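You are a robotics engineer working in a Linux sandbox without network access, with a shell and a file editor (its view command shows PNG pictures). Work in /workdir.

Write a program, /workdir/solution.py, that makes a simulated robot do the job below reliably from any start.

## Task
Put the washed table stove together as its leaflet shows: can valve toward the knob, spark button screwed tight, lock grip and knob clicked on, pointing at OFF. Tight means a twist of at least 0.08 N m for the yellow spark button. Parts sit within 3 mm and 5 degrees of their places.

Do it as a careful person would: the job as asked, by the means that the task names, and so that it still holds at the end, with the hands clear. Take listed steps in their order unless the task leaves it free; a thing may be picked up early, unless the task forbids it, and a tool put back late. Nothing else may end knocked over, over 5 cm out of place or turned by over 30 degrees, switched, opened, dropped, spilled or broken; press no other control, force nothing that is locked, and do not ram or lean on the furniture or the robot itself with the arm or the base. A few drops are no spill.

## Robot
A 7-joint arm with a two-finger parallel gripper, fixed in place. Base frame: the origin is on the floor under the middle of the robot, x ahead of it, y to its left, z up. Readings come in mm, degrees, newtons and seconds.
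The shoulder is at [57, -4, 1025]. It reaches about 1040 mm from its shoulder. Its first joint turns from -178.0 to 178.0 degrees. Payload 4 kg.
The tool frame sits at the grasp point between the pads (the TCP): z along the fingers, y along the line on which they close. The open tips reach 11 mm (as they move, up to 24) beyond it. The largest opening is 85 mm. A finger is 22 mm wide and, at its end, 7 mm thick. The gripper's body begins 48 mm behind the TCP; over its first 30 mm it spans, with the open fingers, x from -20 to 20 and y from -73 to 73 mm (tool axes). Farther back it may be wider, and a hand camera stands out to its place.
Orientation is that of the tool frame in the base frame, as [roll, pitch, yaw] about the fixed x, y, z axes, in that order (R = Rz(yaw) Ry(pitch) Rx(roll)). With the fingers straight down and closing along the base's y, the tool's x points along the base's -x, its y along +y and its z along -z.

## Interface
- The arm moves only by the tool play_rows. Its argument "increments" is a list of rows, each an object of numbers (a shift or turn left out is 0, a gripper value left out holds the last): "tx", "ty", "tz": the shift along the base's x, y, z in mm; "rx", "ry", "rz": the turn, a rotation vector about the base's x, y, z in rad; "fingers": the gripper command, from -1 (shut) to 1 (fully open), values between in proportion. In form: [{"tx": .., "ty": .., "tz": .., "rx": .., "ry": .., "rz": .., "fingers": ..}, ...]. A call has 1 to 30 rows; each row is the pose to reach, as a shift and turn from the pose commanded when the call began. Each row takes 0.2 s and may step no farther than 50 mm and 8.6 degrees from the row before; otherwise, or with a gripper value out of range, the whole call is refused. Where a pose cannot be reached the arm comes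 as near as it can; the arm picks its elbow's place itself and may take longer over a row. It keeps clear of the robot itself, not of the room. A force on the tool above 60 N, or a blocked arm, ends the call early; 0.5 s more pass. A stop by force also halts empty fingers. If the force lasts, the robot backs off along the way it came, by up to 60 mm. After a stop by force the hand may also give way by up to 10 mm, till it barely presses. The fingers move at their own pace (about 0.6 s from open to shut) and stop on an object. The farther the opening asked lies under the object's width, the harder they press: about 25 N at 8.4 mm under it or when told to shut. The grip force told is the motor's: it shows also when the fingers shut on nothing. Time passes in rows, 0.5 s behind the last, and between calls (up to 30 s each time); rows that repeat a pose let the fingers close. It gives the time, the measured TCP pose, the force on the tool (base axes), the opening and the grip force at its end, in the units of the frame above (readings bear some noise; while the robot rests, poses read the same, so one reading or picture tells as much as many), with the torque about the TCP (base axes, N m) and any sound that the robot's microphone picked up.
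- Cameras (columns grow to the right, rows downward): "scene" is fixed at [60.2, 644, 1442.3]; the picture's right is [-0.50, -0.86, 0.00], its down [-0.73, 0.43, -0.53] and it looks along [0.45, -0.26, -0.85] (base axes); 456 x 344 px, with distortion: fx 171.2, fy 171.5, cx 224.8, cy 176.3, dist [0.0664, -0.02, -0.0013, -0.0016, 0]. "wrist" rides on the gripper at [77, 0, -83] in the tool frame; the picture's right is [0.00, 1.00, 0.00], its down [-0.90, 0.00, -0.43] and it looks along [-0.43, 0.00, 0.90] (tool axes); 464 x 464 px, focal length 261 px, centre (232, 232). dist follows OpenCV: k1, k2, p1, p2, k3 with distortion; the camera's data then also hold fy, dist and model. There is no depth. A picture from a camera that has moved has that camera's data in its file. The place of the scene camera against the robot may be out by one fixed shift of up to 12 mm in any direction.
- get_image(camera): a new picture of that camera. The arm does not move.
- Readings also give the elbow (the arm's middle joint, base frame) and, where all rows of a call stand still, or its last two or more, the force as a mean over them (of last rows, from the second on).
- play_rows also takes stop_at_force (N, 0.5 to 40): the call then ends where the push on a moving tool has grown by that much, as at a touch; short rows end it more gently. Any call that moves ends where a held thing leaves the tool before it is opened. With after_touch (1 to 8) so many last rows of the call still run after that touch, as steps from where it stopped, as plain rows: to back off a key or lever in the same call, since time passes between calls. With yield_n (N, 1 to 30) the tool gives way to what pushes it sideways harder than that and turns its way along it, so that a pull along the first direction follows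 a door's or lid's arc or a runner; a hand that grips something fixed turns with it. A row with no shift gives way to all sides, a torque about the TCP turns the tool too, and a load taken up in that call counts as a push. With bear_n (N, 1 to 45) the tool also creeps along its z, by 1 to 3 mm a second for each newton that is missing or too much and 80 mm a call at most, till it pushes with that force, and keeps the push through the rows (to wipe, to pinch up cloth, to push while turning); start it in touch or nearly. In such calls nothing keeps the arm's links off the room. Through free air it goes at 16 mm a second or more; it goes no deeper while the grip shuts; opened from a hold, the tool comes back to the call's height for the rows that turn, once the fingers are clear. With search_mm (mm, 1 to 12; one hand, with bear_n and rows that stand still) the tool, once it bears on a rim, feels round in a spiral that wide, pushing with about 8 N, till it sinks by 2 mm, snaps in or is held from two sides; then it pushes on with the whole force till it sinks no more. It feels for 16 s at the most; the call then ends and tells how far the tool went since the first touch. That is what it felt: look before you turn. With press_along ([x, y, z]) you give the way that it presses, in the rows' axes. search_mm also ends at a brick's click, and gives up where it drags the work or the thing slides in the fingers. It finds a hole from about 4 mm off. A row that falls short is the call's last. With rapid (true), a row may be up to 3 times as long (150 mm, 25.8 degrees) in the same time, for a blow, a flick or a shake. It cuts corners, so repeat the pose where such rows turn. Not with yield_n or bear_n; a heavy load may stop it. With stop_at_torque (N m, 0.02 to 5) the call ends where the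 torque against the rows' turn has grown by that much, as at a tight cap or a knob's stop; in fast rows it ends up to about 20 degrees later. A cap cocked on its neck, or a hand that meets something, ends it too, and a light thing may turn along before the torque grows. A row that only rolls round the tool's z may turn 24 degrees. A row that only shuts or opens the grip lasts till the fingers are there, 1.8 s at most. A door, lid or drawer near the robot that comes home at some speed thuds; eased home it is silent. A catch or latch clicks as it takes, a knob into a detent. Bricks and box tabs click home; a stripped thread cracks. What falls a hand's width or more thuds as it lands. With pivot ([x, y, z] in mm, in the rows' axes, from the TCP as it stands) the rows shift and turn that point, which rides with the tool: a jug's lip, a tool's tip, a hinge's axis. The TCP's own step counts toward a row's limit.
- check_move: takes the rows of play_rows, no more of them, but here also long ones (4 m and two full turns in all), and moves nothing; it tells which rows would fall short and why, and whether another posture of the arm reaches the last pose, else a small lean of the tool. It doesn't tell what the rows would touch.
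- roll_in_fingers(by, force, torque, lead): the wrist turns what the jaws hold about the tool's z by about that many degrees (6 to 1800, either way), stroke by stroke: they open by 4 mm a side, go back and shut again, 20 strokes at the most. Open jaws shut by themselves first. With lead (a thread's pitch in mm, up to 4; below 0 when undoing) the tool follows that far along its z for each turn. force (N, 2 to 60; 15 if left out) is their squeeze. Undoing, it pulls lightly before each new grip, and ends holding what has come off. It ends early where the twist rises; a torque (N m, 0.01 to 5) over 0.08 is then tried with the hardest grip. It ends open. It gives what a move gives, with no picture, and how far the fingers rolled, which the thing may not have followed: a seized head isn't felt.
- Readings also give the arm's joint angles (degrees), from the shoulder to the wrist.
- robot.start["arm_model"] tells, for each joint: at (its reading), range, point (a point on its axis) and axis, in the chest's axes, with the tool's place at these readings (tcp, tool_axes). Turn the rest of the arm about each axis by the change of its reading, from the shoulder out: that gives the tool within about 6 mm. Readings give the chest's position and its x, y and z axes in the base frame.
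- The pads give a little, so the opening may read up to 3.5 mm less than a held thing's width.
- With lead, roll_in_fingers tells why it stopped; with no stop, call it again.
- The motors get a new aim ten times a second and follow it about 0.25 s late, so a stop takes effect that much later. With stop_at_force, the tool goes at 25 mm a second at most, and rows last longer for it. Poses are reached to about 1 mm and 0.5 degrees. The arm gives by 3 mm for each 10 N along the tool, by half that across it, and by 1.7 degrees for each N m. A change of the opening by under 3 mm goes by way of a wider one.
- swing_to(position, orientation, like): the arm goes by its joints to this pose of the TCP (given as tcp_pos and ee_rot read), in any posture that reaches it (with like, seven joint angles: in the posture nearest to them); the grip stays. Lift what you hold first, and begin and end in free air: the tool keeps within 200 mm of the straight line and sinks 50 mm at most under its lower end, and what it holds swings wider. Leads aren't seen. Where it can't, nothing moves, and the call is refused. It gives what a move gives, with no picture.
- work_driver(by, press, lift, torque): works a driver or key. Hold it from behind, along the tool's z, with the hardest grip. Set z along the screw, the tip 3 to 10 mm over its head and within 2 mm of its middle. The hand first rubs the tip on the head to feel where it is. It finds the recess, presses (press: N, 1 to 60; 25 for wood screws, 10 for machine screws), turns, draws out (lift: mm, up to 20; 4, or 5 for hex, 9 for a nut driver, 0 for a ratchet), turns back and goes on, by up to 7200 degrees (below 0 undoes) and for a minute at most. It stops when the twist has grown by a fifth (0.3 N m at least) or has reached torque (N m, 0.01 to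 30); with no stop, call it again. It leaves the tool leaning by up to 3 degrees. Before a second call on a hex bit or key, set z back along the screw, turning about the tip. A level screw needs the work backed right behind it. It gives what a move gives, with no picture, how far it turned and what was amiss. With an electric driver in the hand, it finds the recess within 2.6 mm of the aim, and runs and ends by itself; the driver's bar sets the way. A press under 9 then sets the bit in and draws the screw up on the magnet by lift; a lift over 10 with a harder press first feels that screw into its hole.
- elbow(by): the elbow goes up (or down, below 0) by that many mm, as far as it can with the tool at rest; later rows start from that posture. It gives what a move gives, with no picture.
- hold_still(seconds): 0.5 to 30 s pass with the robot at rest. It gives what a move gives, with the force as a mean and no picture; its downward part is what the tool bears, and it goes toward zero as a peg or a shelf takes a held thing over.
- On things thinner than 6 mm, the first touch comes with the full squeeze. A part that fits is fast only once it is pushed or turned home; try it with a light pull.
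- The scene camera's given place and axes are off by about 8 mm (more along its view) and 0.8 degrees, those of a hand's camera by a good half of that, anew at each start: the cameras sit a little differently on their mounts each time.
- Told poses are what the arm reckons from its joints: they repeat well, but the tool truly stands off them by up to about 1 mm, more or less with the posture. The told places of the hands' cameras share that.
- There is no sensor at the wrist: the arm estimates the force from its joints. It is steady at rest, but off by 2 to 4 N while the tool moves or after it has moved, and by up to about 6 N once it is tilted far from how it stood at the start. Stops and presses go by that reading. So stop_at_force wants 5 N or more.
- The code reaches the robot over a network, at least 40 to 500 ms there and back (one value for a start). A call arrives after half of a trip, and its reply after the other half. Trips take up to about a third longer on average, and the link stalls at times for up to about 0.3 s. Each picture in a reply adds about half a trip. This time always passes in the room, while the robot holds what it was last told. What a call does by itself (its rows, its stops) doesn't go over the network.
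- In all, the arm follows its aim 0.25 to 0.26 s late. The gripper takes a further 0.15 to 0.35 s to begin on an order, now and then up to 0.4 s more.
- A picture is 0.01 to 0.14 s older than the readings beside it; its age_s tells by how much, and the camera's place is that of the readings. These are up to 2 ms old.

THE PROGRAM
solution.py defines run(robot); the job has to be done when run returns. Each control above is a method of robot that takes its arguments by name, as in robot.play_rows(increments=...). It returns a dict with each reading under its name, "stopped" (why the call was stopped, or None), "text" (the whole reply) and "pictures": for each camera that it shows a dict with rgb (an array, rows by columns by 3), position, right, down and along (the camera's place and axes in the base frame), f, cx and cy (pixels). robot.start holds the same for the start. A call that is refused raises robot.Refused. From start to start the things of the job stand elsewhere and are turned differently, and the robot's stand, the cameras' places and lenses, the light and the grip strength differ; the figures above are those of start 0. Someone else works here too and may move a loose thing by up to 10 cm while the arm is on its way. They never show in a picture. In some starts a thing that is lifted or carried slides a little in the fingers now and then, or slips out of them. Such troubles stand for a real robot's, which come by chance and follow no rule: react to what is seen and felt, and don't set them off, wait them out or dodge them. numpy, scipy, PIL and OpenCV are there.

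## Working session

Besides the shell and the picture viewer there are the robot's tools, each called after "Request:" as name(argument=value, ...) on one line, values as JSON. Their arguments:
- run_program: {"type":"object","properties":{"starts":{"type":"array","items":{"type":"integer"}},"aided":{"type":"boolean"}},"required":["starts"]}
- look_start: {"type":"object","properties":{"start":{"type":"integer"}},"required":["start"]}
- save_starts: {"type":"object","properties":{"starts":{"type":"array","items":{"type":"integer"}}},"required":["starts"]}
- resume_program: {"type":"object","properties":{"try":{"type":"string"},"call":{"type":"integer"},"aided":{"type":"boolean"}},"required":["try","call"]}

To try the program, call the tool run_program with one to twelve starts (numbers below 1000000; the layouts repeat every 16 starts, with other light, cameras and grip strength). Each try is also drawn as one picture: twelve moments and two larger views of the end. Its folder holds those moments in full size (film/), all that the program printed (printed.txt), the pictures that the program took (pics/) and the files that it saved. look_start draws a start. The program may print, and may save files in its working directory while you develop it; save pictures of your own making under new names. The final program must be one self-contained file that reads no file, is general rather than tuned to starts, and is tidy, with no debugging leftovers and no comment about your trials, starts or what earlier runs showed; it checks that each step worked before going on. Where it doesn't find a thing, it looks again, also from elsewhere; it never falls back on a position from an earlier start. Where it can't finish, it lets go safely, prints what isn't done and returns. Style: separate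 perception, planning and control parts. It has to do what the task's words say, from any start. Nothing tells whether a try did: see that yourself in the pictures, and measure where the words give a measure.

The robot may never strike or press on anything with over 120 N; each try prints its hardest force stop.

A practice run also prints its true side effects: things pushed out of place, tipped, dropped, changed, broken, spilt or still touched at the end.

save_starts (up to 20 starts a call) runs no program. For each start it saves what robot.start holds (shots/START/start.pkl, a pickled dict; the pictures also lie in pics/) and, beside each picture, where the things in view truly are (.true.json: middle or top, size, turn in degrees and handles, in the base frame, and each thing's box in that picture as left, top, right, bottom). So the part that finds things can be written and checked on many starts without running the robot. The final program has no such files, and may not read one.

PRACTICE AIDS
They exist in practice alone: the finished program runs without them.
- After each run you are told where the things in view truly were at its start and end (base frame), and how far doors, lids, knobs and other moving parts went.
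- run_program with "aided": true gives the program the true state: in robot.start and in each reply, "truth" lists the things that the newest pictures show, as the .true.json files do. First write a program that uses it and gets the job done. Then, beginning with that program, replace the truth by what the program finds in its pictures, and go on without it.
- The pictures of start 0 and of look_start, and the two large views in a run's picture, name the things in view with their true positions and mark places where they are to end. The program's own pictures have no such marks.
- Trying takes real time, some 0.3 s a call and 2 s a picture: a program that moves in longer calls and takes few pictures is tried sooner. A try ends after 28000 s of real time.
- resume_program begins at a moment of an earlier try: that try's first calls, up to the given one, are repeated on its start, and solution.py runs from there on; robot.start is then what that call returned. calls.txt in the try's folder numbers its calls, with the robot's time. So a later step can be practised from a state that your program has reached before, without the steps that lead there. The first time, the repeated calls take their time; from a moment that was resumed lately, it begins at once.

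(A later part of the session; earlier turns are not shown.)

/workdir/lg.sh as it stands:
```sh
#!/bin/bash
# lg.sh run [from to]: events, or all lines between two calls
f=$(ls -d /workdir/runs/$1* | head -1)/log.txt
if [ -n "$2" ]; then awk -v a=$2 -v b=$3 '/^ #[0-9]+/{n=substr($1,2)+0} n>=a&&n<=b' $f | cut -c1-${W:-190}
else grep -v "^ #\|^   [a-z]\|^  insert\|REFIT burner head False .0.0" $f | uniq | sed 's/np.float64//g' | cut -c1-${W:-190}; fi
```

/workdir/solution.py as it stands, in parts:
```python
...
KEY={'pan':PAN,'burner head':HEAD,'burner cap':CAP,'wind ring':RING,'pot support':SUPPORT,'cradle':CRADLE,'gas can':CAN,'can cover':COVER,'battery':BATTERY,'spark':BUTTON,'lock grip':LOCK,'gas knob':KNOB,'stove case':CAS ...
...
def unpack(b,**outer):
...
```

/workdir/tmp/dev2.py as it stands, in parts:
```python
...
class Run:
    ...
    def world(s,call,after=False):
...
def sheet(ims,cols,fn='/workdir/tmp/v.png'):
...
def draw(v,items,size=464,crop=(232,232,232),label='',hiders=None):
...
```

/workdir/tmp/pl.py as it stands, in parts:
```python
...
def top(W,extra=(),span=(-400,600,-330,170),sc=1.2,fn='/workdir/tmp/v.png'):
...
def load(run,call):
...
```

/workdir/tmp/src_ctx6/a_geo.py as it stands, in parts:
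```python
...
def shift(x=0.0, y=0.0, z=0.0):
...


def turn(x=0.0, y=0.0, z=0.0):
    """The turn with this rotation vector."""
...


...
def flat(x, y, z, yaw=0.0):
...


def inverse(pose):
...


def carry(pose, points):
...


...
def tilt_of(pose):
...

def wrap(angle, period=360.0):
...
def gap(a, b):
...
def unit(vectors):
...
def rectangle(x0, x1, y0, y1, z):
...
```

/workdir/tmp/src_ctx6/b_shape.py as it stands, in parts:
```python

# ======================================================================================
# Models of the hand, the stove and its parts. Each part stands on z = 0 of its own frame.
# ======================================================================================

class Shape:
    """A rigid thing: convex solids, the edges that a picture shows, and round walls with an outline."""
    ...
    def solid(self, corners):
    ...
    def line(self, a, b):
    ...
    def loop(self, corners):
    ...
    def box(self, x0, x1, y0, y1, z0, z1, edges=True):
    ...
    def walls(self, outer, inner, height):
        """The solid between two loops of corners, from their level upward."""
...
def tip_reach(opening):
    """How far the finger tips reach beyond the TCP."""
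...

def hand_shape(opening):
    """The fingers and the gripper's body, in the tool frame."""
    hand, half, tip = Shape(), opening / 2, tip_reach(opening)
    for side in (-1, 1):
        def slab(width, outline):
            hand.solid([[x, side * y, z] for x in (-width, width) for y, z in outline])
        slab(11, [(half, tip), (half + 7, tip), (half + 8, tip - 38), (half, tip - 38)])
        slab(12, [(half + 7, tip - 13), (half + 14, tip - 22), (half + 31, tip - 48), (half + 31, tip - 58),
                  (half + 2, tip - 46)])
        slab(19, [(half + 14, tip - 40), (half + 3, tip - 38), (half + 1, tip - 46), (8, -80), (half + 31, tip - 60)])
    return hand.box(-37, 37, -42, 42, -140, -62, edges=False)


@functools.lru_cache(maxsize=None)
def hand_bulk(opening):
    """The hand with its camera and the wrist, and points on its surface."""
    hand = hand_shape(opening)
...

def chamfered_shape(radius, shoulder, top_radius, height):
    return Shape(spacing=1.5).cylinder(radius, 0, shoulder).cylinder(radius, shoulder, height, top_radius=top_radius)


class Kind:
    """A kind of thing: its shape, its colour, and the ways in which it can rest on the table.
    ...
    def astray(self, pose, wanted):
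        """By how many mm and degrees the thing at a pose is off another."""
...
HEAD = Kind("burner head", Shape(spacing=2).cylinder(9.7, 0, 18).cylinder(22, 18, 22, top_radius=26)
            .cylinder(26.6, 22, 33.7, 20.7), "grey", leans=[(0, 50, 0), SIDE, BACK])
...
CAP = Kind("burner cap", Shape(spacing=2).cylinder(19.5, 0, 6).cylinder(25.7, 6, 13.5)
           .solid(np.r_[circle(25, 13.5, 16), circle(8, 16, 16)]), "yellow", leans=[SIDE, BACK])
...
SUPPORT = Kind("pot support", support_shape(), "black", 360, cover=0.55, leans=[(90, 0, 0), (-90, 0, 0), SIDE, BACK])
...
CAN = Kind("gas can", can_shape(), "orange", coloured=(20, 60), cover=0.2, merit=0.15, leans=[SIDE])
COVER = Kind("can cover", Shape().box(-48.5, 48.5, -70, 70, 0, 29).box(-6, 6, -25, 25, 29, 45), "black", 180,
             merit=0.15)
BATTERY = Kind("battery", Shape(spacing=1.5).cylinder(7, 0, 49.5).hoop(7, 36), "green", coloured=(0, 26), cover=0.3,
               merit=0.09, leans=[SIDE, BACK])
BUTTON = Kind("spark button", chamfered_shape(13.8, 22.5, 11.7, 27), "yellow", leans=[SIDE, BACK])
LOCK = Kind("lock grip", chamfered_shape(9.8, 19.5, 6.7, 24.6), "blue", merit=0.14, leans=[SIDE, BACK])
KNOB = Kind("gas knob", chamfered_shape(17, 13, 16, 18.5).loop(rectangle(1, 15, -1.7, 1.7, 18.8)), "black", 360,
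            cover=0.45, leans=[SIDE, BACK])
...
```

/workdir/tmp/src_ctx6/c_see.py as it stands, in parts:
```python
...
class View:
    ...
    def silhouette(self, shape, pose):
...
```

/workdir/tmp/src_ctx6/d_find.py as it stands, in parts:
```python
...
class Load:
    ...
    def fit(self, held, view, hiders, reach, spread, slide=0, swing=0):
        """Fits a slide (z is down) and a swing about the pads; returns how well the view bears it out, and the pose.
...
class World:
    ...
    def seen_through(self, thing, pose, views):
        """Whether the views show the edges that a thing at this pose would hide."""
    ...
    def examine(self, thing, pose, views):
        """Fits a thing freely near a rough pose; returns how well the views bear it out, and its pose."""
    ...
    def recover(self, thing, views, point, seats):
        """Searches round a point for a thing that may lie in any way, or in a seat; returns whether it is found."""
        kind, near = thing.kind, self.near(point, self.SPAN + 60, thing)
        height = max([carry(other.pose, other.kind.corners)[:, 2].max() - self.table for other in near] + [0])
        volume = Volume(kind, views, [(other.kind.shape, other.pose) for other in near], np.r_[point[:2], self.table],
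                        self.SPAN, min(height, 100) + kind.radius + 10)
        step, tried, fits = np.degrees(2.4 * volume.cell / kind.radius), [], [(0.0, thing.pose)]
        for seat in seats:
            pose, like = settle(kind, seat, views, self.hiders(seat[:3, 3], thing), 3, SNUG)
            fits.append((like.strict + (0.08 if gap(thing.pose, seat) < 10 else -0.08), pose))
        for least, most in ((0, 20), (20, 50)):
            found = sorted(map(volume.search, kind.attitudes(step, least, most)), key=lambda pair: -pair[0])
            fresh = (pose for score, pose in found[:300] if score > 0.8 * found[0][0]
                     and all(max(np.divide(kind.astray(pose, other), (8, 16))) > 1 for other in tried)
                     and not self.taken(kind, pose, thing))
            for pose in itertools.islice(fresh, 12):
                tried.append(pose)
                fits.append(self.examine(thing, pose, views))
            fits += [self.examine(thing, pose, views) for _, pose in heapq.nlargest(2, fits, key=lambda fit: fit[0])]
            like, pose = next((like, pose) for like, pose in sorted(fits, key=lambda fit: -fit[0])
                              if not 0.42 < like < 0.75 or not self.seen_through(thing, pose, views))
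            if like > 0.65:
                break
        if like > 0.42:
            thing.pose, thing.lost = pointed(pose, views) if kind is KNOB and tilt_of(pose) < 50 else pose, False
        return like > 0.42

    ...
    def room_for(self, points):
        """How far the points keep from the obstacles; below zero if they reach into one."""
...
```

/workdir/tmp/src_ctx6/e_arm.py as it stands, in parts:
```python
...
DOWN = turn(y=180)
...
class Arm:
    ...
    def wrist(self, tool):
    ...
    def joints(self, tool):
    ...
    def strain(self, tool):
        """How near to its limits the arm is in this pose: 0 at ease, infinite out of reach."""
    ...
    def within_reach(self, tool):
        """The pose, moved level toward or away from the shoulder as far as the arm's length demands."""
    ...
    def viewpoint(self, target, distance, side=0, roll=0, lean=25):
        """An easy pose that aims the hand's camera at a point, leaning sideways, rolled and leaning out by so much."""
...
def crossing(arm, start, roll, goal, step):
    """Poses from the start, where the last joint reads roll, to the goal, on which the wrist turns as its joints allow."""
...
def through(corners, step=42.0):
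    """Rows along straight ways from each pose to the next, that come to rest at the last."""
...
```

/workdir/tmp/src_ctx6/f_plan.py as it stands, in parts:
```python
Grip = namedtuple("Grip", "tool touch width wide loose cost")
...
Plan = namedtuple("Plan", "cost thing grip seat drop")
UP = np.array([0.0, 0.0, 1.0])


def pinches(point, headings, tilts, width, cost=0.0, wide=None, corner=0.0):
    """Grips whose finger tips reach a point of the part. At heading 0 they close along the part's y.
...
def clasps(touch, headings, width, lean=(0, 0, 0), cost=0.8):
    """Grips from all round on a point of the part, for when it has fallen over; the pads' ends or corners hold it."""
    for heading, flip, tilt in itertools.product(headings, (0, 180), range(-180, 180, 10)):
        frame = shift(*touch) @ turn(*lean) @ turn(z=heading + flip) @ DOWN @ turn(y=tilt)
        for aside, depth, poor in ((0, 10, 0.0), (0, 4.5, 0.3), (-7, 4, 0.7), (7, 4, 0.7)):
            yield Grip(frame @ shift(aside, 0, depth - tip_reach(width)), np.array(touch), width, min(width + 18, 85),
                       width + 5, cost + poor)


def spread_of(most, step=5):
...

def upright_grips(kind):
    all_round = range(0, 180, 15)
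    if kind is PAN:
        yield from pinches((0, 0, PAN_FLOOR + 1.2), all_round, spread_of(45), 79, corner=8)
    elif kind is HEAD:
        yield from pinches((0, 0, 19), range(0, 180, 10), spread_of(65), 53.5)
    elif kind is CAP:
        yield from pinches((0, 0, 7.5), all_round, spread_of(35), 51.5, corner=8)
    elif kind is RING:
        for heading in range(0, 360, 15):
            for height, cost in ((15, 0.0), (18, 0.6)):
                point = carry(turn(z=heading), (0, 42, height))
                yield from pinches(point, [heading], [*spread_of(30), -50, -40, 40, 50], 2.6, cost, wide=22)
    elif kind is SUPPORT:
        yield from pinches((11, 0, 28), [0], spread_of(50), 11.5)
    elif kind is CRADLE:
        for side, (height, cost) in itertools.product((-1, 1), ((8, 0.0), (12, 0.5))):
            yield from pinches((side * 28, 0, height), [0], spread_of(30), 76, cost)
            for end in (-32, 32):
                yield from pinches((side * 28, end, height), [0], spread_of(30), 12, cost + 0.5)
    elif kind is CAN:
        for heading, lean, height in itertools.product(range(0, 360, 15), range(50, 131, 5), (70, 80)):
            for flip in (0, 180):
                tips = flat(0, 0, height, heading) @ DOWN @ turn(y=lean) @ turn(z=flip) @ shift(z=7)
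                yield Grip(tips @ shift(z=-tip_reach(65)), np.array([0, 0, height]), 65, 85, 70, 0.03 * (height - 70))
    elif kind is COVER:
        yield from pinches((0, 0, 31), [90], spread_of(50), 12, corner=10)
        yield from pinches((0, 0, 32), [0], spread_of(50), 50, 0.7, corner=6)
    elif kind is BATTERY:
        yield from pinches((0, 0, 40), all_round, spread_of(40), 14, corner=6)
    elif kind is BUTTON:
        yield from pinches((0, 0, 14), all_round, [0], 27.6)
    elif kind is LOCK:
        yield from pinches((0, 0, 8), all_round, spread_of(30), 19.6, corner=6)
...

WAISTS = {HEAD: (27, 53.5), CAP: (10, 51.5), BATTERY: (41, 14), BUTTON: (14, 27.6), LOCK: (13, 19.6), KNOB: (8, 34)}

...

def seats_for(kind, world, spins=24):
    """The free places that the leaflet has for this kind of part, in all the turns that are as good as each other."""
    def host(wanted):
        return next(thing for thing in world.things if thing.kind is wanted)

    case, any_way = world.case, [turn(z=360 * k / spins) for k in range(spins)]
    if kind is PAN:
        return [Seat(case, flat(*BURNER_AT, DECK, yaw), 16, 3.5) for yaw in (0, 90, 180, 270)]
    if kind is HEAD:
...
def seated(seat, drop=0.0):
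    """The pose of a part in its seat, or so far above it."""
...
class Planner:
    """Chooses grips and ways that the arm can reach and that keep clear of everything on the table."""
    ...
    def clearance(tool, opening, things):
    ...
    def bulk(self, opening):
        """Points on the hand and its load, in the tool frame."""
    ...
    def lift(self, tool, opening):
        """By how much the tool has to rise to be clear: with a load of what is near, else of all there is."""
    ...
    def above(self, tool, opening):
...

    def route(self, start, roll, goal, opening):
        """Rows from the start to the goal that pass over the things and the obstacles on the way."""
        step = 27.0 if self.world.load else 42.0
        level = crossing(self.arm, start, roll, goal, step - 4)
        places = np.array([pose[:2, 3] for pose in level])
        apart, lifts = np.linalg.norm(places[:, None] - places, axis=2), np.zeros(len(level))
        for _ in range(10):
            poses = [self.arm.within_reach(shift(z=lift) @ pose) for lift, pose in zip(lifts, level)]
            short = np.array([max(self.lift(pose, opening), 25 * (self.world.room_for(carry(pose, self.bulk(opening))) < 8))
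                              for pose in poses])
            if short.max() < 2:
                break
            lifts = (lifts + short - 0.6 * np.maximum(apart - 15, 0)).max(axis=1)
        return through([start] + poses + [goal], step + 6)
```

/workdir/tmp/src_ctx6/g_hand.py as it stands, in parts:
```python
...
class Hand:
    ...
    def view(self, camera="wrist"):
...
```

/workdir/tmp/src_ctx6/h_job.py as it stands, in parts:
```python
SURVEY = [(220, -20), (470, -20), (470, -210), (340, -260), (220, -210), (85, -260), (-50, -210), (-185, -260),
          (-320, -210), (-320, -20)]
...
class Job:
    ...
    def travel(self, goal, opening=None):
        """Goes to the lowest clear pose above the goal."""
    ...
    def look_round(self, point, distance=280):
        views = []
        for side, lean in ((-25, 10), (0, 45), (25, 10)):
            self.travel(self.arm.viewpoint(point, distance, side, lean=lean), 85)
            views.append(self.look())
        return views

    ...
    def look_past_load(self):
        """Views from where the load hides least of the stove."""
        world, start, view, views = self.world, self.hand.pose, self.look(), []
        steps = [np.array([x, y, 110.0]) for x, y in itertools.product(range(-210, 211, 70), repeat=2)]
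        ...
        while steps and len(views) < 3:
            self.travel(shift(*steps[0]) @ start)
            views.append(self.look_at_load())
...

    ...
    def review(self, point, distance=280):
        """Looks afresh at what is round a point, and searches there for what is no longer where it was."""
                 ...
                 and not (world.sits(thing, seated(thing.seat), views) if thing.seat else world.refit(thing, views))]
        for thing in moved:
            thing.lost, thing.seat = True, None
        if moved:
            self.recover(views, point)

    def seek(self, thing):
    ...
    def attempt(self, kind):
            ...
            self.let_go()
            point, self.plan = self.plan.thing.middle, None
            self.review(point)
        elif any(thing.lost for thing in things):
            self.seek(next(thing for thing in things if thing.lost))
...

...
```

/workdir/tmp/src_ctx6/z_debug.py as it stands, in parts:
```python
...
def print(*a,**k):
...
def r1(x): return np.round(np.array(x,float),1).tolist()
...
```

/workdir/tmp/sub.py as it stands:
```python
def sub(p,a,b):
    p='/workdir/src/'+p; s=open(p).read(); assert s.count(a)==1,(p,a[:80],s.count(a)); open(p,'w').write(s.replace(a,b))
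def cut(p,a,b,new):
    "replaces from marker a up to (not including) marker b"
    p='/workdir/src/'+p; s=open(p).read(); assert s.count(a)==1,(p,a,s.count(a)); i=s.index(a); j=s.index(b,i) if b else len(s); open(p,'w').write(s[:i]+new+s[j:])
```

```bash
cd /workdir && W=210 ./lg.sh 019_start34 415 470 | grep -v " pic$" | head -70
```

```text
 #415 play_4 t=821 z=794.9 F=[-1.2  1.4 -0.8] w=81.3/0.1 q3=1 q7=-104  
 #416 play_6 t=823 z=898.1 F=[-0.3 -0.4 -0.1] w=81.3/0.1 q3=1 q7=-103  
 #417 play_3 t=825 z=898.0 F=[-0.5 -0.5  0.2] w=85.3/0.0 q3=1 q7=-103  
   refit stove case True [0.81, 1.0] [-0.2, -0.1, 0.0, 0.0, 0.0, 0.1] err [1.0, -0.2, 2.6] tilt 0.0/0
   sits can cradle True [0.7, 1.0] [1.4, 0.3] [0.84, 1.0] [2.1, 1.0] err [-0.6, 0.5, -0.2] tilt 0.0/0
PLAN #418 gas can 7s cost 1.0 grip 0.0 w65/85 lean 70>20 tilt 0>90 drop 11  [266.2, -120.0, 64.8]
 #419 play_30 t=839 z=941.7 F=[-0.7  1.  -0.5] w=85.3/0.0 q3=-10 q7=0  
 #420 play_11 t=842 z=956.3 F=[-0.1  0.9 -1.7] w=85.3/0.0 q3=-13 q7=28  
   refit gas can True [0.77, 1.0] [0.5, 0.4, 0.0, 0.0, 0.0, 0.0] err [1.9, -1.1, -0.6] tilt 0.0/0
 #422 play_4 t=844 z=895.5 F=[-1.7 -0.6 -1.5] w=84.7/0.1 q3=-12 q7=21  
   refit gas can True [0.63, 1.0] [-1.2, -0.4, 0.0, 0.0, 0.0, 0.0] err [0.8, -0.5, -0.6] tilt 0.0/0
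 #424 play_2 t=846 z=889.2 F=[-0.7  0.2 -1.8] w=85.3/0.1 q3=-12 q7=20  
 #425 play_19 t=851 z=812.9 F=[ 0.   0.2 -2.3] w=85.3/0.0 q3=-11 q7=13  
 #426 play_3 t=853 z=813.2 F=[-0.3  0.4 -2.7] w=63.6/41.3 q3=-11 q7=13  
   refit gas can True [0.59, 1.0] [-0.0, -0.3, 0.0, 0.0, 0.0, -0.0] err [0.6, 0.3, -0.6] tilt 0.0/0
 #428 play_4 t=856 z=827.9 F=[-0.6  0.4 -6.4] w=63.6/41.5 q3=-11 q7=15  
 #429 play_4 t=857 z=901.6 F=[ 0.1 -0.4 -3.6] w=63.6/41.9 q3=-12 q7=22  
 #430 play_21 t=862 z=891.4 F=[-0.2 -0.8 -2.6] w=63.6/41.7 q3=-18 q7=-35  
 #431 play_2 t=864 z=891.3 F=[-0.9 -0.1 -2.4] w=63.6/41.4 q3=-22 q7=-28  
FORCED DROP gas can end
 #432 play_3 t=866 z=891.3 F=[-0.3  0.5 -0.6] w=71.7/0.1 q3=-22 q7=-28  
 #433 play_3 t=868 z=891.3 F=[-0.4  0.3 -0.9] w=0.0/33.6 q3=-22 q7=-28  
gas can: it slipped out of the fingers
  LET_GO #433
 #434 play_3 t=870 z=891.2 F=[-0.6  0.3 -0.7] w=70.4/0.1 q3=-22 q7=-28  
 #435 play_4 t=871 z=906.5 F=[-1.9  0.3 -0.4] w=70.4/0.1 q3=-22 q7=-27  
 #436 play_2 t=873 z=906.2 F=[-0.9 -0.6 -0.1] w=70.4/0.0 q3=-22 q7=-27  
  REVIEW #436
 #437 play_5 t=874 z=938.6 F=[ 0.2  0.3 -1.3] w=85.3/0.1 q3=-13 q7=-29  
 #439 play_7 t=877 z=952.5 F=[-0.6  0.1 -0.8] w=85.3/0.0 q3=-25 q7=-19  
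 #440 swing t=879 z=952.5 F=[ 0.3 -0.5 -0.8] w=85.3/0.0 q3=-0 q7=1  
 #442 play_7 t=882 z=938.1 F=[ 0.1 -0.1 -0.1] w=85.3/0.0 q3=-13 q7=19  
   refit stove case True [0.83, 1.0] [0.2, 0.3, 0.0, 0.0, 0.0, -0.0] err [1.3, -0.2, 2.6] tilt 0.0/0
   RECOVER gas can True 3s seats [np.float64(0.46)] [(0.66, 84), (0.65, 84), (0.55, 90), (0.49, 90), (0.48, 96), (0.44, 74)] at [87.0, 16.7, 51.9] err [-8.2, -7.1, 0.6] tilt 84.2/84
   sits wind ring True [0.88, 1.0] [0.8, 0.2] [0.88, 1.0] [1.0, 0.5] err [1.2, -0.8, -0.7] tilt 0.3/0
   refit burner cap True [0.58, 1.0] [-2.1, -1.5, -0.3, 0.0, 0.0, 0.0] err [2.8, -0.5, 6.1] tilt 9.3/0
   sits pot support True [0.74, 1.0] [0.3, 0.2] [0.73, 1.0] [0.7, 1.0] err [1.0, -0.6, -0.5] tilt 0.3/0
   sits pot support True [0.74, 1.0] [0.4, 1.6] [0.82, 1.0] [1.0, 1.7] err [0.4, 0.4, -0.4] tilt 0.3/0
   refit gas can True [0.66, 1.0] [-0.0, 0.0, -0.0, 0.0, 0.0, -0.0] err [-8.2, -7.1, 0.6] tilt 84.2/84
PLAN #443 burner cap 377s cost 1.2 grip 0.0 w51.5/69.5 lean 9>0 tilt 9>0 drop 0 TO TABLE [-50.2, 14.8, 100.4]
 #444 play_10 t=916 z=883.8 F=[-0.4  0.8  0.1] w=69.4/0.0 q3=7 q7=-30  
   refit burner cap True [0.59, 1.0] [2.6, -3.4, 0.4, 0.0, 0.0, 0.0] err [2.6, 3.8, 6.1] tilt 9.3/0
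 #446 play_2 t=917 z=879.1 F=[-1.6  0.1  0. ] w=69.4/0.0 q3=7 q7=-31  
   refit burner cap True [0.6, 1.0] [0.0, -0.6, 0.0, 0.0, 0.0, 0.0] err [2.9, 4.3, 6.1] tilt 9.3/0
 #448 play_2 t=919 z=874.7 F=[-0.4  0.6 -0.5] w=69.4/0.1 q3=7 q7=-31  
 #449 play_4 t=921 z=859.6 F=[-0.1  0.   2. ] w=69.4/0.1 q3=7 q7=-31  
 #450 play_3 t=923 z=866.3 F=[-1.2  0.5  7. ] w=0.0/31.4 q3=7 q7=-31  
 #451 play_3 t=926 z=866.3 F=[-0.2 -0.1 -0.5] w=70.0/0.1 q3=7 q7=-31  
gas can: the fingers did not get hold of it
  LET_GO #451
 #452 play_3 t=927 z=866.3 F=[-0.2  0.  -0.4] w=70.0/0.1 q3=7 q7=-31  
 #453 play_4 t=929 z=874.8 F=[-0.1  0.9 -1.1] w=70.0/0.1 q3=7 q7=-31  
 #454 play_2 t=930 z=887.9 F=[-0.9  0.2  0.4] w=70.0/0.0 q3=7 q7=-30  
  REVIEW #454
 #455 play_7 t=932 z=938.9 F=[ 0.3 -1.1  0. ] w=84.7/0.0 q3=10 q7=-16  
 #457 play_8 t=935 z=952.0 F=[-1.3 -0.5 -1.7] w=84.7/0.1 q3=-3 q7=-2  
 #459 play_8 t=938 z=937.7 F=[-0.1  1.2 -0.5] w=84.7/0.1 q3=-16 q7=14  
   refit stove case True [0.86, 1.0] [0.2, -0.2, 0.0, 0.0, 0.0, 0.0] err [1.3, -0.5, 2.6] tilt 0.0/0
   sits wind ring True [0.81, 1.0] [0.3, 0.1] [0.83, 1.0] [0.7, 1.1] err [1.2, -1.2, -0.7] tilt 0.3/0
   sits pot support True [0.77, 1.0] [0.8, 0.1] [0.81, 1.0] [1.4, 2.5] err [1.3, -0.4, -0.8] tilt 0.3/0
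   refit burner cap True [0.51, 1.0] [-0.4, 5.2, -0.1, 0.0, 0.0, 0.0] err [1.2, -0.2, 6.1] tilt 9.3/0
   sits pot support True [0.67, 1.0] [0.4, 1.4] [0.75, 1.0] [1.2, 2.4] err [1.9, -0.3, -1.0] tilt 0.3/0
   sits pot support True [0.69, 1.0] [0.1, 0.3] [0.75, 1.0] [0.7, 1.8] err [1.0, -0.9, -0.5] tilt 0.3/0
   sits pot support True [0.79, 1.0] [0.6, 1.0] [0.84, 1.0] [0.7, 1.6] err [0.4, 0.0, -0.4] tilt 0.3/0
   refit gas can True [0.62, 1.0] [0.0, 3.3, 0.1, 1.2, 0.0, -0.1] err [-8.2, -6.6, 1.6] tilt 84.2/84
PLAN #460 burner cap 359s cost 1.7 grip 0.4 w51.5/69.5 lean 27>25 tilt 9>0 drop 0 TO TABLE [-52.3, 13.3, 100.4]
 #461 play_10 t=972 z=887.3 F=[ 0.   1.  -0.5] w=70.0/0.1 q3=11 q7=-28  
   refit burner cap True [0.62, 1.0] [1.7, -1.8, 0.3, 0.0, 0.0, 0.0] err [0.9, 2.3, 6.1] tilt 9.3/0
 #463 play_2 t=973 z=881.0 F=[-0.3  0.8 -1.5] w=70.0/0.0 q3=11 q7=-28  
   refit burner cap True [0.7, 1.0] [0.4, -0.2, 0.1, 0.0, 0.0, 0.0] err [0.7, 2.7, 6.1] tilt 9.3/0
```

```bash
cd /workdir && grep -n "^43[3-9]\|^ *43[3-9]" runs/019_start44/calls.txt | cut -c1-420; cat > tmp/t29.py <<'E'
from pl import *
R,J,W,P=load('019_start44',428)
C=W.case.pose; A=J.arm
th=next(t for t in W.things if t.kind is CAN)
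places=[carry(C,(x,y,0)) for x,y in SURVEY+[(-75,0),(75,0)]]
p=R.S[R.idx[434]]['tool']; print('from',r1(p[:3,3]),r1(A.joints(p)))
for k,pl in enumerate(places):
    for side,lean in ((-25,10),(0,45),(25,10)):
        g=A.viewpoint(np.r_[pl[:2],W.table+40],280,side,lean=lean); g2=P.above(g,85)
        print(k,side,r1(g2[:3,3]),r1(A.joints(g2)),round(A.strain(g2),1),round(W.room_for(carry(g2,P.bulk(85)))),round(np.linalg.norm(A.wrist(g2))))
E
cd tmp; OMP_NUM_THREADS=1 timeout 200 python t29.py
```

```text
433:433 759.8 s play_rows
434:434 759.8 s get_image
435:435 762.7 s play_rows
436:436 764.5 s swing_to
437:437 766.3 s play_rows
438:438 767.1 s swing_to
439:439 769.0 s play_rows
from [676.2, 193.9, 953.9] [17.2, 33.7, 0.0, 82.8, -0.9, 38.5, 1.1]
0 -25 [501.0, 452.6, 939.3] [58.5, 47.2, 0.0, 60.4, 28.1, 72.9, -25.7] 0.0 61 638
0 0 [512.2, 366.4, 952.9] [39.0, 26.2, 0.0, 96.2, -0.1, 32.5, 0.1] 0.0 100 497
0 25 [594.1, 338.0, 938.7] [19.6, 47.3, 0.0, 60.3, -28.1, 72.9, 25.8] 0.0 96 638
1 -25 [697.7, 278.2, 939.3] [35.1, 58.0, 0.0, 38.0, 26.9, 82.4, -18.6] 0.0 49 696
1 0 [676.5, 194.0, 952.9] [17.5, 33.9, 0.0, 82.8, -0.1, 38.4, 0.1] 0.0 -3 556
1 25 [742.2, 137.4, 938.7] [-0.1, 58.1, 0.0, 37.9, -26.9, 82.5, 18.7] 0.0 -12 696
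2 -25 [570.5, 149.3, 939.3] [31.5, 34.9, 0.0, 84.6, 30.1, 64.2, -35.1] 0.0 15 549
2 0 [551.1, 71.8, 955.0] [8.3, 18.2, 0.0, 106.4, -0.1, 35.4, 0.2] 0.0 45 449
2 25 [592.0, 3.3, 938.7] [-14.9, 35.0, 0.0, 84.5, -30.1, 64.2, 35.2] 0.0 12 549
3 -25 [430.9, 209.5, 939.3] [48.5, 23.9, 0.0, 104.2, 31.5, 59.2, -44.8] 0.0 100 459
3 0 [426.9, 129.6, 955.0] [19.4, 5.3, 0.0, 123.7, -0.1, 31.0, 0.2] 0.0 100 359
3 25 [480.3, 70.4, 938.7] [-9.5, 24.0, 0.0, 104.1, -31.4, 59.2, 45.0] 0.0 58 460
4 -25 [363.9, 324.2, 939.3] [65.1, 25.7, 0.0, 101.1, 31.3, 59.8, -43.1] 0.0 100 474
4 0 [384.5, 246.9, 955.0] [37.2, 7.6, 0.0, 120.9, -0.1, 31.5, 0.2] 0.0 100 374
4 25 [453.5, 206.9, 938.7] [9.5, 25.8, 0.0, 101.0, -31.3, 59.8, 43.2] 0.0 96 475
5 -25 [215.0, 373.7, 939.3] [87.5, 21.8, 0.0, 107.7, 31.6, 58.6, -46.8] 0.0 100 442
5 0 [260.4, 307.9, 955.0] [56.9, 2.5, 0.0, 126.8, -0.1, 30.7, 0.2] 0.0 100 342
5 25 [338.9, 293.4, 938.7] [26.5, 21.9, 0.0, 107.6, -31.5, 58.7, 47.0] 0.0 100 443
6 -25 [148.8, 491.6, 939.3] [96.0, 31.4, 0.0, 91.0, 30.6, 62.3, -38.0] 0.0 100 521
6 0 [209.0, 439.1, 955.0] [71.2, 14.4, 0.0, 112.0, -0.1, 33.6, 0.2] 0.0 100 421
6 25 [288.6, 444.4, 938.7] [46.6, 31.5, 0.0, 91.0, -30.6, 62.3, 38.2] 0.0 100 521
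7 -25 [12.9, 537.2, 939.3] [110.0, 35.7, 0.0, 83.0, 29.9, 64.7, -34.4] 0.0 100 555
7 0 [85.2, 503.1, 955.0] [87.1, 19.1, 0.0, 105.0, -0.1, 35.9, 0.2] 0.0 100 455
7 25 [160.3, 530.0, 938.7] [64.3, 35.8, 0.0, 82.9, -29.9, 64.7, 34.5] 0.0 100 555
8 -25 [-43.7, 663.2, 939.3] [110.9, 53.3, 0.0, 47.8, 27.4, 78.1, -21.6] 0.0 100 673
8 0 [32.2, 621.0, 952.9] [92.5, 30.9, 0.0, 88.2, -0.1, 36.0, 0.1] 0.0 100 533
8 25 [103.7, 670.0, 938.7] [74.3, 53.4, 0.0, 47.7, -27.4, 78.1, 21.7] 0.0 100 674
9 -25 [93.2, 760.6, 937.0] [99.0, 56.0, 0.0, 46.7, 33.6, 62.2, -23.3] 0.0 100 676
9 0 [163.3, 735.8, 949.4] [82.0, 44.2, 0.0, 66.1, -0.1, 39.7, 0.1] 0.0 100 619
9 25 [237.3, 740.5, 936.4] [65.1, 56.1, 0.0, 46.6, -33.6, 62.3, 23.4] 0.0 70 676
10 -25 [290.0, 660.2, 939.3] [82.3, 58.7, 0.0, 36.4, 26.9, 83.1, -18.1] 0.0 81 699
10 0 [337.4, 587.4, 952.9] [64.7, 34.3, 0.0, 82.0, -0.1, 38.7, 0.1] 0.0 100 559
10 25 [423.6, 597.3, 938.7] [47.2, 58.8, 0.0, 36.3, -26.9, 83.2, 18.2] 0.0 45 699
11 -25 [403.0, 562.5, 939.3] [70.8, 51.2, 0.0, 52.1, 27.6, 76.3, -22.9] 0.0 63 662
11 0 [433.5, 481.1, 952.9] [52.2, 29.4, 0.0, 90.8, -0.1, 34.8, 0.1] 0.0 100 522
11 25 [519.7, 472.1, 938.7] [33.6, 51.3, 0.0, 52.0, -27.6, 76.3, 23.0] 0.0 56 662
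```

```bash
cd /workdir/tmp && cat > t30.py <<'E'
from pl import *
R,J,W,P=load('019_start44',428)
C=W.case.pose; A=J.arm
g=P.above(A.viewpoint(np.r_[carry(C,(470,-20,0))[:2],W.table+40],280,25,lean=10),85)
im=top(W,[(hand_bulk(85)[0],g,(0,160,0))],span=(-300,750,-400,400),sc=0.58,fn=None)
ims=[draw(R.view(c),[],label=str(c)) for c in (432,434)]+[cv2.resize(im,(609,464))]
cv2.imwrite('v.png',np.hstack(ims))
E
OMP_NUM_THREADS=1 timeout 200 python t30.py
```

```text
(no output)
```

View /workdir/tmp/v.png

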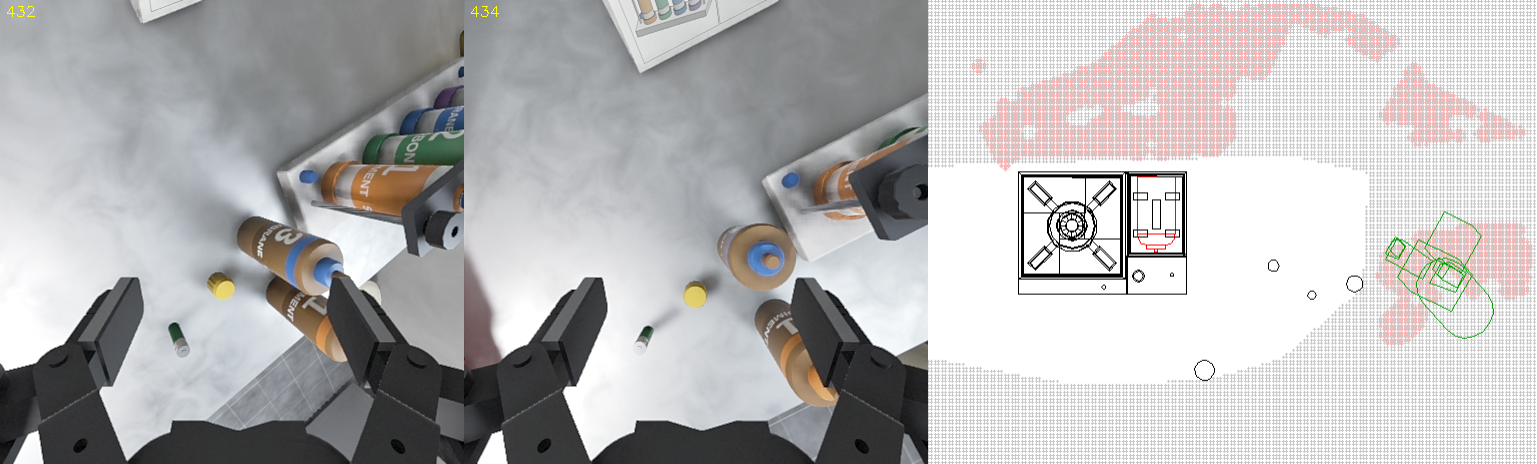

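```bash
cd /workdir/tmp && cat > e1.py <<'E'
from sub import *
# ---- shapes
sub('b_shape.py','''def chamfered_shape(''','''def cover_shape():
    outer = rectangle(-48.5, 48.5, -70, 70, 0)
    cover = Shape().walls(outer, rectangle(-46, 46, -67.5, 67.5, 0), 29).loop(outer).loop(outer + [0, 0, 29])
    for corner in outer:
        cover.line(corner, corner + [0, 0, 29])
    return cover.box(-48.5, 48.5, -70, 70, 26.5, 29, edges=False).box(-6, 6, -25, 25, 29, 45)


def chamfered_shape(''')
sub('b_shape.py','''COVER = Kind("can cover", Shape().box(-48.5, 48.5, -70, 70, 0, 29).box(-6, 6, -25, 25, 29, 45), "black", 180,
             merit=0.15)''','''COVER = Kind("can cover", cover_shape(), "black", 180, merit=0.15)''')
# ---- recover
sub('d_find.py','''        step, tried, fits = np.degrees(2.4 * volume.cell / kind.radius), [], [(0.0, thing.pose)]
''','''        step, tried = np.degrees(2.4 * volume.cell / kind.radius), []
        fits = [(0.0, thing.pose), self.examine(thing, thing.pose, views)]
''')
sub('d_find.py','''            like, pose = next((like, pose) for like, pose in sorted(fits, key=lambda fit: -fit[0])
                              if not 0.42 < like < 0.75 or not self.seen_through(thing, pose, views))
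''','''            like, pose = next(fit for fit in sorted(fits, key=lambda fit: -fit[0]) if not empty_seat(*fit))
''')
sub('d_find.py','''        kind, near = thing.kind, self.near(point, self.SPAN + 60, thing)
        height = max(''','''        def empty_seat(like, pose):
            return (0.42 < like < 0.75 and any(kind.astray(pose, seat)[0] < 10 for seat in seats)
                    and self.seen_through(thing, pose, views))

        kind, near = thing.kind, self.near(point, self.SPAN + 60, thing)
        height = max(''')
# ---- grips
sub('f_plan.py','''(-7, 4, 0.7), (7, 4, 0.7))''','''(-8, 3.2, 0.7), (8, 3.2, 0.7))''')
sub('f_plan.py','PAN_FLOOR + 1.2','PAN_FLOOR + 0.3')
sub('f_plan.py','''        yield from pinches((11, 0, 28), [0], spread_of(50), 11.5)
''','''        yield from pinches((11, 0, 28), [0], spread_of(50), 11.5)
        yield from pinches((0, 0, 35), [90], spread_of(50), 57.5, 1.8, corner=6)
''')
sub('f_plan.py','''                yield from pinches((side * 28, end, height), [0], spread_of(30), 12, cost + 0.5)
''','''                yield from pinches((side * 28, end, height), [0], spread_of(30), 12, cost + 0.5)
            yield from pinches((0, side * 32, height + 4), [90], spread_of(45), 79.8, cost + 1.5)
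''')
cut('f_plan.py','''        for heading, lean, height in itertools.product(range(0, 360, 15), range(50, 131, 5), (70, 80)):''','''    elif kind is COVER:''','''        yield from can_grips((70, 80), range(50, 131, 5), 7)
''')
sub('f_plan.py','''def upright_grips(kind):''','''def can_grips(heights, leans, depth, cost=0.0):
    """Grips from the side whose finger tips pass the can's axis by this depth."""
    for heading, lean, height, flip in itertools.product(range(0, 360, 15), leans, heights, (0, 180)):
        tips = flat(0, 0, height, heading) @ DOWN @ turn(y=lean) @ turn(z=flip) @ shift(z=depth)
        yield Grip(tips @ shift(z=-tip_reach(65)), np.array([0, 0, height]), 65, 85, 70, cost + 0.03 * abs(height - 70))


def upright_grips(kind):''')
cut('f_plan.py','WAISTS = {','def seats_for','''WAISTS = {HEAD: ([27], 53.5), CAP: ([10], 51.5), BATTERY: ([41, 25, 9], 14), BUTTON: ([14], 27.6), LOCK: ([13], 19.6),
          KNOB: ([8], 34)}


@functools.lru_cache(maxsize=None)
def grips_for(kind, fallen):
    grips = list(upright_grips(kind))
    if fallen and kind in WAISTS:
        heights, width = WAISTS[kind]
        grips += [grip for height in heights for grip in clasps((0, 0, height), range(0, 180, 30), width)]
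    elif fallen and kind is SUPPORT:
        grips += [*clasps((12, 0, 27), [0], 11.5), *clasps((12, 0, 17), [90], 33.5),
                  *clasps((9, 0, 24), [0], 47.7, (90, 0, 0)), *clasps((0, 0, 40), [90], 57.5, cost=1.5)]
    elif fallen and kind is CAN:
        grips += [*can_grips((45, 60, 90), (60, 75, 90, 105), 7, 0.5), *can_grips((45, 60, 75, 90), (60, 75, 90, 105), 2, 1.5)]
    return grips


''')
# ---- routes
cut('f_plan.py','''    def route(self''','''

# ======================================================================================
# Control''' if False else None,'''    def aloft(self, tool, opening):
        """The lowest pose from this one upward that is clear of the things and of the obstacles."""
        tool = self.above(tool, opening)
        while self.world.room_for(carry(tool, self.bulk(opening))) < 10:
            tool = self.arm.within_reach(shift(z=10) @ tool)
        return tool

    def route(self, start, roll, goal, opening):
        """Rows from the start to the goal that pass over the things and round the obstacles, or else over these too."""
        def rooms(poses):
            return np.array([self.world.room_for(carry(pose, bulk)) for pose in poses])

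        def bowed(bow):
            side = unit(np.cross(UP, goal[:3, 3] - start[:3, 3])) * bow
            return [self.arm.within_reach(shift(*side * np.sin(np.pi * k / (len(straight) - 1))) @ pose)
                    for k, pose in enumerate(straight)]

        step, bulk = 27.0 if self.world.load else 42.0, self.bulk(opening)
        straight = crossing(self.arm, start, roll, goal, step - 4)
        needed = np.array([min(8, *(room - 3 + 0.2 * gap(pose, end) for room, end in zip(rooms([start, goal]), (start, goal))))
                           for pose in straight])
        level = next((way for way in map(bowed, BOWS) if (rooms(way) >= needed).all()), straight)
        places = np.array([pose[:2, 3] for pose in level])
        distances, lifts = np.linalg.norm(places[:, None] - places, axis=2), np.zeros(len(level))
        for _ in range(10):
            poses = [self.arm.within_reach(shift(z=lift) @ pose) for lift, pose in zip(lifts, level)]
            short = np.maximum([self.lift(pose, opening) for pose in poses], 25 * (rooms(poses) < needed))
            if short.max() < 2:
                break
            lifts = (lifts + short - 0.6 * np.maximum(distances - 15, 0)).max(axis=1)
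        return through([start] + poses + [goal], step + 6)
''')
sub('f_plan.py','''UP = np.array([0.0, 0.0, 1.0])
''','''UP = np.array([0.0, 0.0, 1.0])
BOWS = (0, 20, -20, 40, -40, 65, -65, 95, -95)
''')
# ---- job
sub('h_job.py','''self.travel(self.arm.viewpoint(point, distance, side, lean=lean), 85)''','''self.travel(self.planner.aloft(self.arm.viewpoint(point, distance, side, lean=lean), 85), 85)''')
sub('h_job.py','''            self.travel(shift(*steps[0]) @ start)''','''            self.travel(self.planner.aloft(shift(*steps[0]) @ start, self.hand.opening))''')
sub('h_job.py','''        for thing in moved:
            thing.lost, thing.seat = True, None
        if moved:
            self.recover(views, point)
''','''        seats = [thing.seat for thing in moved]
        for thing in moved:
            thing.lost, thing.seat = True, None
        if moved:
            self.recover(views, point)
        for thing, seat in zip(moved, seats):
            if thing.lost and seat and not world.seen_through(thing, seated(seat), views):
                thing.lost, thing.seat = False, seat
''')
sub('h_job.py','''            point, self.plan = self.plan.thing.middle, None
            self.review(point)
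''','''            thing, self.plan = self.plan.thing, None
            thing.lost = True
            self.review(thing.middle)
''')
E
python e1.py && tail -5 ../src/f_plan.py && head -8 ../src/g_hand.py; export OMP_NUM_THREADS=1; (timeout 500 python pl.py 019_start47 246 > a.txt 2>&1 &  timeout 500 python pl.py 019_start36 356 > b.txt 2>&1; wait); cat a.txt b.txt
```

```text
            short = np.maximum([self.lift(pose, opening) for pose in poses], 25 * (rooms(poses) < needed))
            if short.max() < 2:
                break
            lifts = (lifts + short - 0.6 * np.maximum(distances - 15, 0)).max(axis=1)
        return through([start] + poses + [goal], step + 6)


# ======================================================================================
# Control
# ======================================================================================

class Trouble(Exception):
    """A step did not go as planned."""
pot support cost 3.4 grip 2.2 w57.5/75.5 lean 70>20 tilt 90>0 drop 0  [-25.0, -202.1, 6.0]>[-6.3, -35.7, 85.4] 8
shoulder [35.9, -644.7, 284.9]
pot support cost 7.7 grip 1.1 w47.7/65.7 lean 0>0 tilt 90>90 drop 0 TO TABLE [197.6, -75.7, 6.0]>[150.0, -200.0, 6.0] 8
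shoulder [82.5, -674.1, 284.7]
```

```bash
cd /workdir/tmp && cat > t31.py <<'E'
# moves of loose things by the other person: truth changes before the thing's first pick
from dev2 import *
for d in sorted(glob.glob('/workdir/runs/01[89]*')):
    R=Run(os.path.basename(d)); first={}; out=[]; touched=set()
    for x in R.S:
        w=x['world'] and unpack(x['world'],room=R.room)
        if w and w.load: touched.add(w.load.thing.kind)
        for t in x['truth'] or []:
            K=next((K for k,K in KEY.items() if k in t['name']),None)
            if K is None or K in touched or K is SUPPORT and False: continue
            key=t['name']
            if key in first:
                a=first[key]; dd=np.array(t['centre'])-a['centre']
                if np.linalg.norm(dd)>6 and (K is not SUPPORT): out.append(f"{key[-8:]} #{x['call']} {r1(dd[:2])} yaw {wrap(t['yaw']-a['yaw']):.0f} tag {x['tag'][-6:]}")
            first[key]=t
    print(d[-7:],out)
E
OMP_NUM_THREADS=1 timeout 500 python t31.py | cut -c1-220
```

```text
start16 ['drip pan #29 [42.0, 35.0] yaw 0 tag ip pan', ' gas can #210 [3.0, -7.0] yaw 2 tag upport']
start17 []
start19 []
start21 []
start22 []
start23 ['ner head #63 [74.0, -33.0] yaw 71 tag r head']
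start25 [' gas can #287 [7.0, 15.0] yaw 8 tag as can']
start26 []
start27 ['ner head #53 [32.0, -21.0] yaw 0 tag r head']
start28 []
start29 []
start31 []
start32 ['ner head #77 [25.0, -4.0] yaw 52 tag r head', ' gas can #211 [3.0, -8.0] yaw 1 tag upport', 'k button #431 [-86.0, 76.0] yaw -147 tag button', 'k button #456 [-187.0, -20.0] yaw -159 tag button']
start33 []
start34 ['rner cap #99 [118.0, 137.0] yaw 1 tag er cap', 'rner cap #117 [4.0, 4.0] yaw -1 tag er cap', ' gas can #438 [-4.0, 232.0] yaw -126 tag as can', 'ove case #494 [4.0, 6.0] yaw -2 tag as can', 'rner cap #494 [5.0,
start35 ['drip pan #36 [59.0, 39.0] yaw 0 tag ip pan', 'drip pan #64 [2.0, 6.0] yaw 0 tag ip pan', 'drip pan #86 [3.0, 6.0] yaw 0 tag ip pan', 'drip pan #110 [-13.0, -36.0] yaw 0 tag ip pan', 'ind ring #216 [129.0, -41.0
start36 ['rner cap #84 [53.0, -56.0] yaw -5 tag er cap', ' battery #351 [27.0, -31.0] yaw -10 tag upport']
start37 ['gas knob #475 [43.0, 150.0] yaw -91 tag s knob']
start39 ['an cover #300 [-33.0, 80.0] yaw 121 tag  cover', 'k button #516 [9.0, 6.0] yaw -3 tag button']
start40 ['rner cap #81 [49.0, -42.0] yaw 0 tag er cap']
start41 ['drip pan #70 [36.0, -57.0] yaw -37 tag ip pan', 'an cover #336 [41.0, 47.0] yaw 0 tag  cover']
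start44 ['n cradle #298 [-38.0, -57.0] yaw 2 tag cradle', 'an cover #384 [-227.0, 187.0] yaw 102 tag  cover', ' battery #1233 [-40.0, 33.0] yaw -69 tag attery']
start46 []
start47 ['rner cap #110 [-9.0, 53.0] yaw -64 tag er cap', 'n cradle #417 [12.0, -11.0] yaw -8 tag cradle', 'n cradle #428 [74.0, 68.0] yaw 0 tag cradle']
```

```bash
cd /workdir && W=200 ./lg.sh 019_start32 196 214 | grep -v " pic$"; cd tmp; cat > t32.py <<'E'
from pl import *
R=Run('019_start32')
for c in R.calls:
    if 170<c<215:
        x=R.S[R.idx[c]]; W=R.world(c); can=next(t for t in W.things if t.kind is CAN); t=[t for t in x['truth'] if 'gas can' in t['name']]
        print(c,round(x['opening']),r1(x['tool'][:3,3]),round(180-tilt_of(x['tool'])),'clear',round(Planner.clearance(x['tool'],x['opening'],[can]),1),t and r1(t[0]['centre']),r1(can.middle), r1(carry(inverse(x['tool']),carry(can.pose,(0,0,125)))))
E
OMP_NUM_THREADS=1 timeout 200 python t32.py
```

```text
 #196 play_12 t=371 z=855.4 F=[-0.6  0.7  4.8] w=12.2/35.2 q3=4 q7=95  
   held n=55 0.57/0.59 [-0.0, -0.0, -0.0] 0.0deg over seat [0.2, 0.1, 1.3] err [-0.7, -0.0, 0.8] tilt 0.6/0
  insert pot support True 2 calls
 #198 play_3 t=374 z=855.5 F=[0.3 1.7 0.3] w=16.0/0.0 q3=4 q7=95  
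 #199 play_4 t=376 z=866.5 F=[ 0.9  0.9 -3. ] w=16.0/0.1 q3=4 q7=96  
 #200 play_3 t=377 z=910.4 F=[-0.5 -0.4  0.1] w=16.0/0.0 q3=3 q7=100  
 #201 play_3 t=380 z=910.6 F=[-0.2 -0.2  0.3] w=85.1/0.1 q3=3 q7=100  
   refit stove case True [0.62, 1.0] [-0.2, -0.1, 0.0, 0.0, 0.0, 0.1] err [0.3, -0.9, 2.8] tilt 0.0/0
   sits pot support True [0.73, 1.0] [0.5, 1.1] [0.77, 1.0] [2.3, 0.7] err [-1.1, -0.0, -0.5] tilt 0.2/0
PLAN #202 pot support 0s cost 1.1 grip 0.1 w11.5/29.5 lean 15>15 tilt 0>0 drop 0  [132.4, -166.5, 24.0]
 #203 play_30 t=388 z=898.6 F=[ 0.8  1.8 -1. ] w=29.1/0.1 q3=9 q7=-2  
 #204 play_3 t=389 z=897.9 F=[ 1.8  0.4 -1.2] w=29.1/0.0 q3=10 q7=-8  
   refit pot support True [0.8, 1.0] [1.0, -0.7, 0.0, 0.0, 0.0, 0.7] err [0.7, -0.8, -0.1] tilt 0.0/0
 #206 play_4 t=392 z=825.0 F=[ 1.3  0.  -0.4] w=29.1/0.0 q3=11 q7=-6  
   refit pot support True [0.68, 1.0] [0.3, 0.1, 0.0, 0.0, 0.0, -0.5] err [0.8, -0.6, -0.1] tilt 0.0/0
 #208 play_2 t=394 z=819.8 F=[ 0.8  0.1 -0.3] w=29.1/0.0 q3=11 q7=-6  
 #209 play_8 t=396 z=791.9 F=[-0.8 -0.9 -0.5] w=29.1/0.0 q3=10 q7=-6  
 #210 play_3 t=398 z=792.0 F=[-0.2 -0.9 -0.8] w=12.2/35.0 q3=10 q7=-6  
   refit pot support True [0.57, 1.0] [-0.0, -0.2, 0.0, -0.0, 0.0, -0.3] err [0.9, -0.7, -0.1] tilt 0.0/0
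 #212 play_4 t=400 z=806.3 F=[ 0.4 -1.1 -2.7] w=12.2/35.1 q3=10 q7=-6  
 #213 play_5 t=402 z=892.7 F=[ 0.6  0.2 -3.1] w=12.2/34.9 q3=10 q7=-7  
 #214 play_30 t=409 z=908.9 F=[ 0.4 -0.8 -2.3] w=12.2/35.1 q3=-9 q7=85  
173 12 [423.1, 710.0, 852.4] 25 clear 50.0 [475.0, 329.0, 805.0] [475.7, 327.9, 804.6] [-339.7, 68.1, -169.9]
178 85 [423.3, 709.1, 911.0] 25 clear 50.0 [475.0, 329.0, 805.0] [475.7, 327.9, 804.6] [-363.3, 67.9, -116.3]
181 29 [117.8, 552.9, 899.6] 35 clear 50.0 [475.0, 329.0, 805.0] [475.7, 327.9, 804.6] [360.9, -77.6, -208.7]
183 29 [117.7, 551.6, 824.6] 35 clear 50.0 [475.0, 329.0, 805.0] [475.7, 327.9, 804.6] [315.4, -87.1, -269.7]
187 12 [118.0, 552.3, 787.9] 35 clear 50.0 [475.0, 329.0, 805.0] [475.7, 327.9, 804.6] [294.7, -86.1, -299.9]
192 12 [481.8, 636.7, 904.6] 35 clear 50.0 [475.0, 329.0, 805.0] [475.7, 327.9, 804.6] [14.5, -308.4, 40.0]
194 12 [481.6, 637.1, 877.2] 37 clear 50.0 [475.0, 329.0, 805.0] [475.7, 327.9, 804.6] [-0.1, -308.9, 19.4]
197 12 [482.2, 637.5, 855.3] 37 clear 50.0 [475.0, 329.0, 805.0] [475.7, 327.9, 804.6] [-13.3, -309.5, 0.8]
202 85 [482.4, 637.3, 910.2] 37 clear 50.0 [475.0, 329.0, 805.0] [475.7, 327.9, 804.6] [20.1, -309.0, 44.1]
205 29 [427.1, 393.6, 897.7] 15 clear 29.7 [475.0, 329.0, 805.0] [475.7, 327.9, 804.6] [14.1, 81.5, 30.2]
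207 29 [426.1, 393.9, 825.2] 15 clear 6.0 [475.0, 329.0, 805.0] [475.7, 327.9, 804.6] [-4.8, 82.3, -39.9]
211 12 [427.1, 394.3, 791.9] 15 clear 10.9 [478.0, 321.0, 805.0] [475.7, 327.9, 804.6] [-13.6, 82.1, -71.8]
```

```bash
cd /workdir/tmp && cat > e2.py <<'E'
from sub import *
cut('b_shape.py','def hand_shape(opening):','@functools.lru_cache','''def hand_shape(opening):
    """The fingers with their links and the gripper's body, in the tool frame."""
    half, tip = opening / 2, tip_reach(opening)
    knee, behind = np.interp(half, (0, 21, 42.5), (61, 67, 68)), np.interp(half, (0, 42.5), (-63, -87))
    slabs = [(11, [(half, tip), (half + 7, tip), (half + 8, tip - 38), (half, tip - 38)]),
             (12, [(half + 7, tip - 13), (half + 14, tip - 22), (half + 31, tip - 48), (half + 31, tip - 58),
                   (half + 2, tip - 46)]),
             (19, [(half + 14, tip - 40), (half + 3, tip - 38), (half + 1, tip - 46), (8, -80), (half + 31, tip - 60)]),
             (12, [(half + 31, tip - 48), (knee, behind + 4), (knee, behind - 5), (30, -92), (half + 20, tip - 55)])]
    hand = Shape().box(-37, 37, -42, 42, -140, -62, edges=False)
    for side, (width, outline) in itertools.product((-1, 1), slabs):
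        hand.solid([[x, side * y, z] for x in (-width, width) for y, z in outline])
    return hand


''')
E
python e2.py; cat > t33.py <<'E'
from pl import *
R=Run('019_start32'); ims=[]
for c in (202,207,211):
    v=R.view(c); im=draw(v,[],label=str(c)); m=v.silhouette(v.hand,v.tool)
    cs,_=cv2.findContours(m,cv2.RETR_LIST,cv2.CHAIN_APPROX_NONE); cv2.drawContours(im,cs,-1,(0,255,0),1); ims.append(im)
    W=R.world(c); can=next(t for t in W.things if t.kind is CAN); print(c,Planner.clearance(v.tool,29,[can]))
sheet(ims,3)
E
OMP_NUM_THREADS=1 timeout 200 python t33.py
```

```text
202 50.0
207 6.047901008313545
211 -6.320450115540353
```

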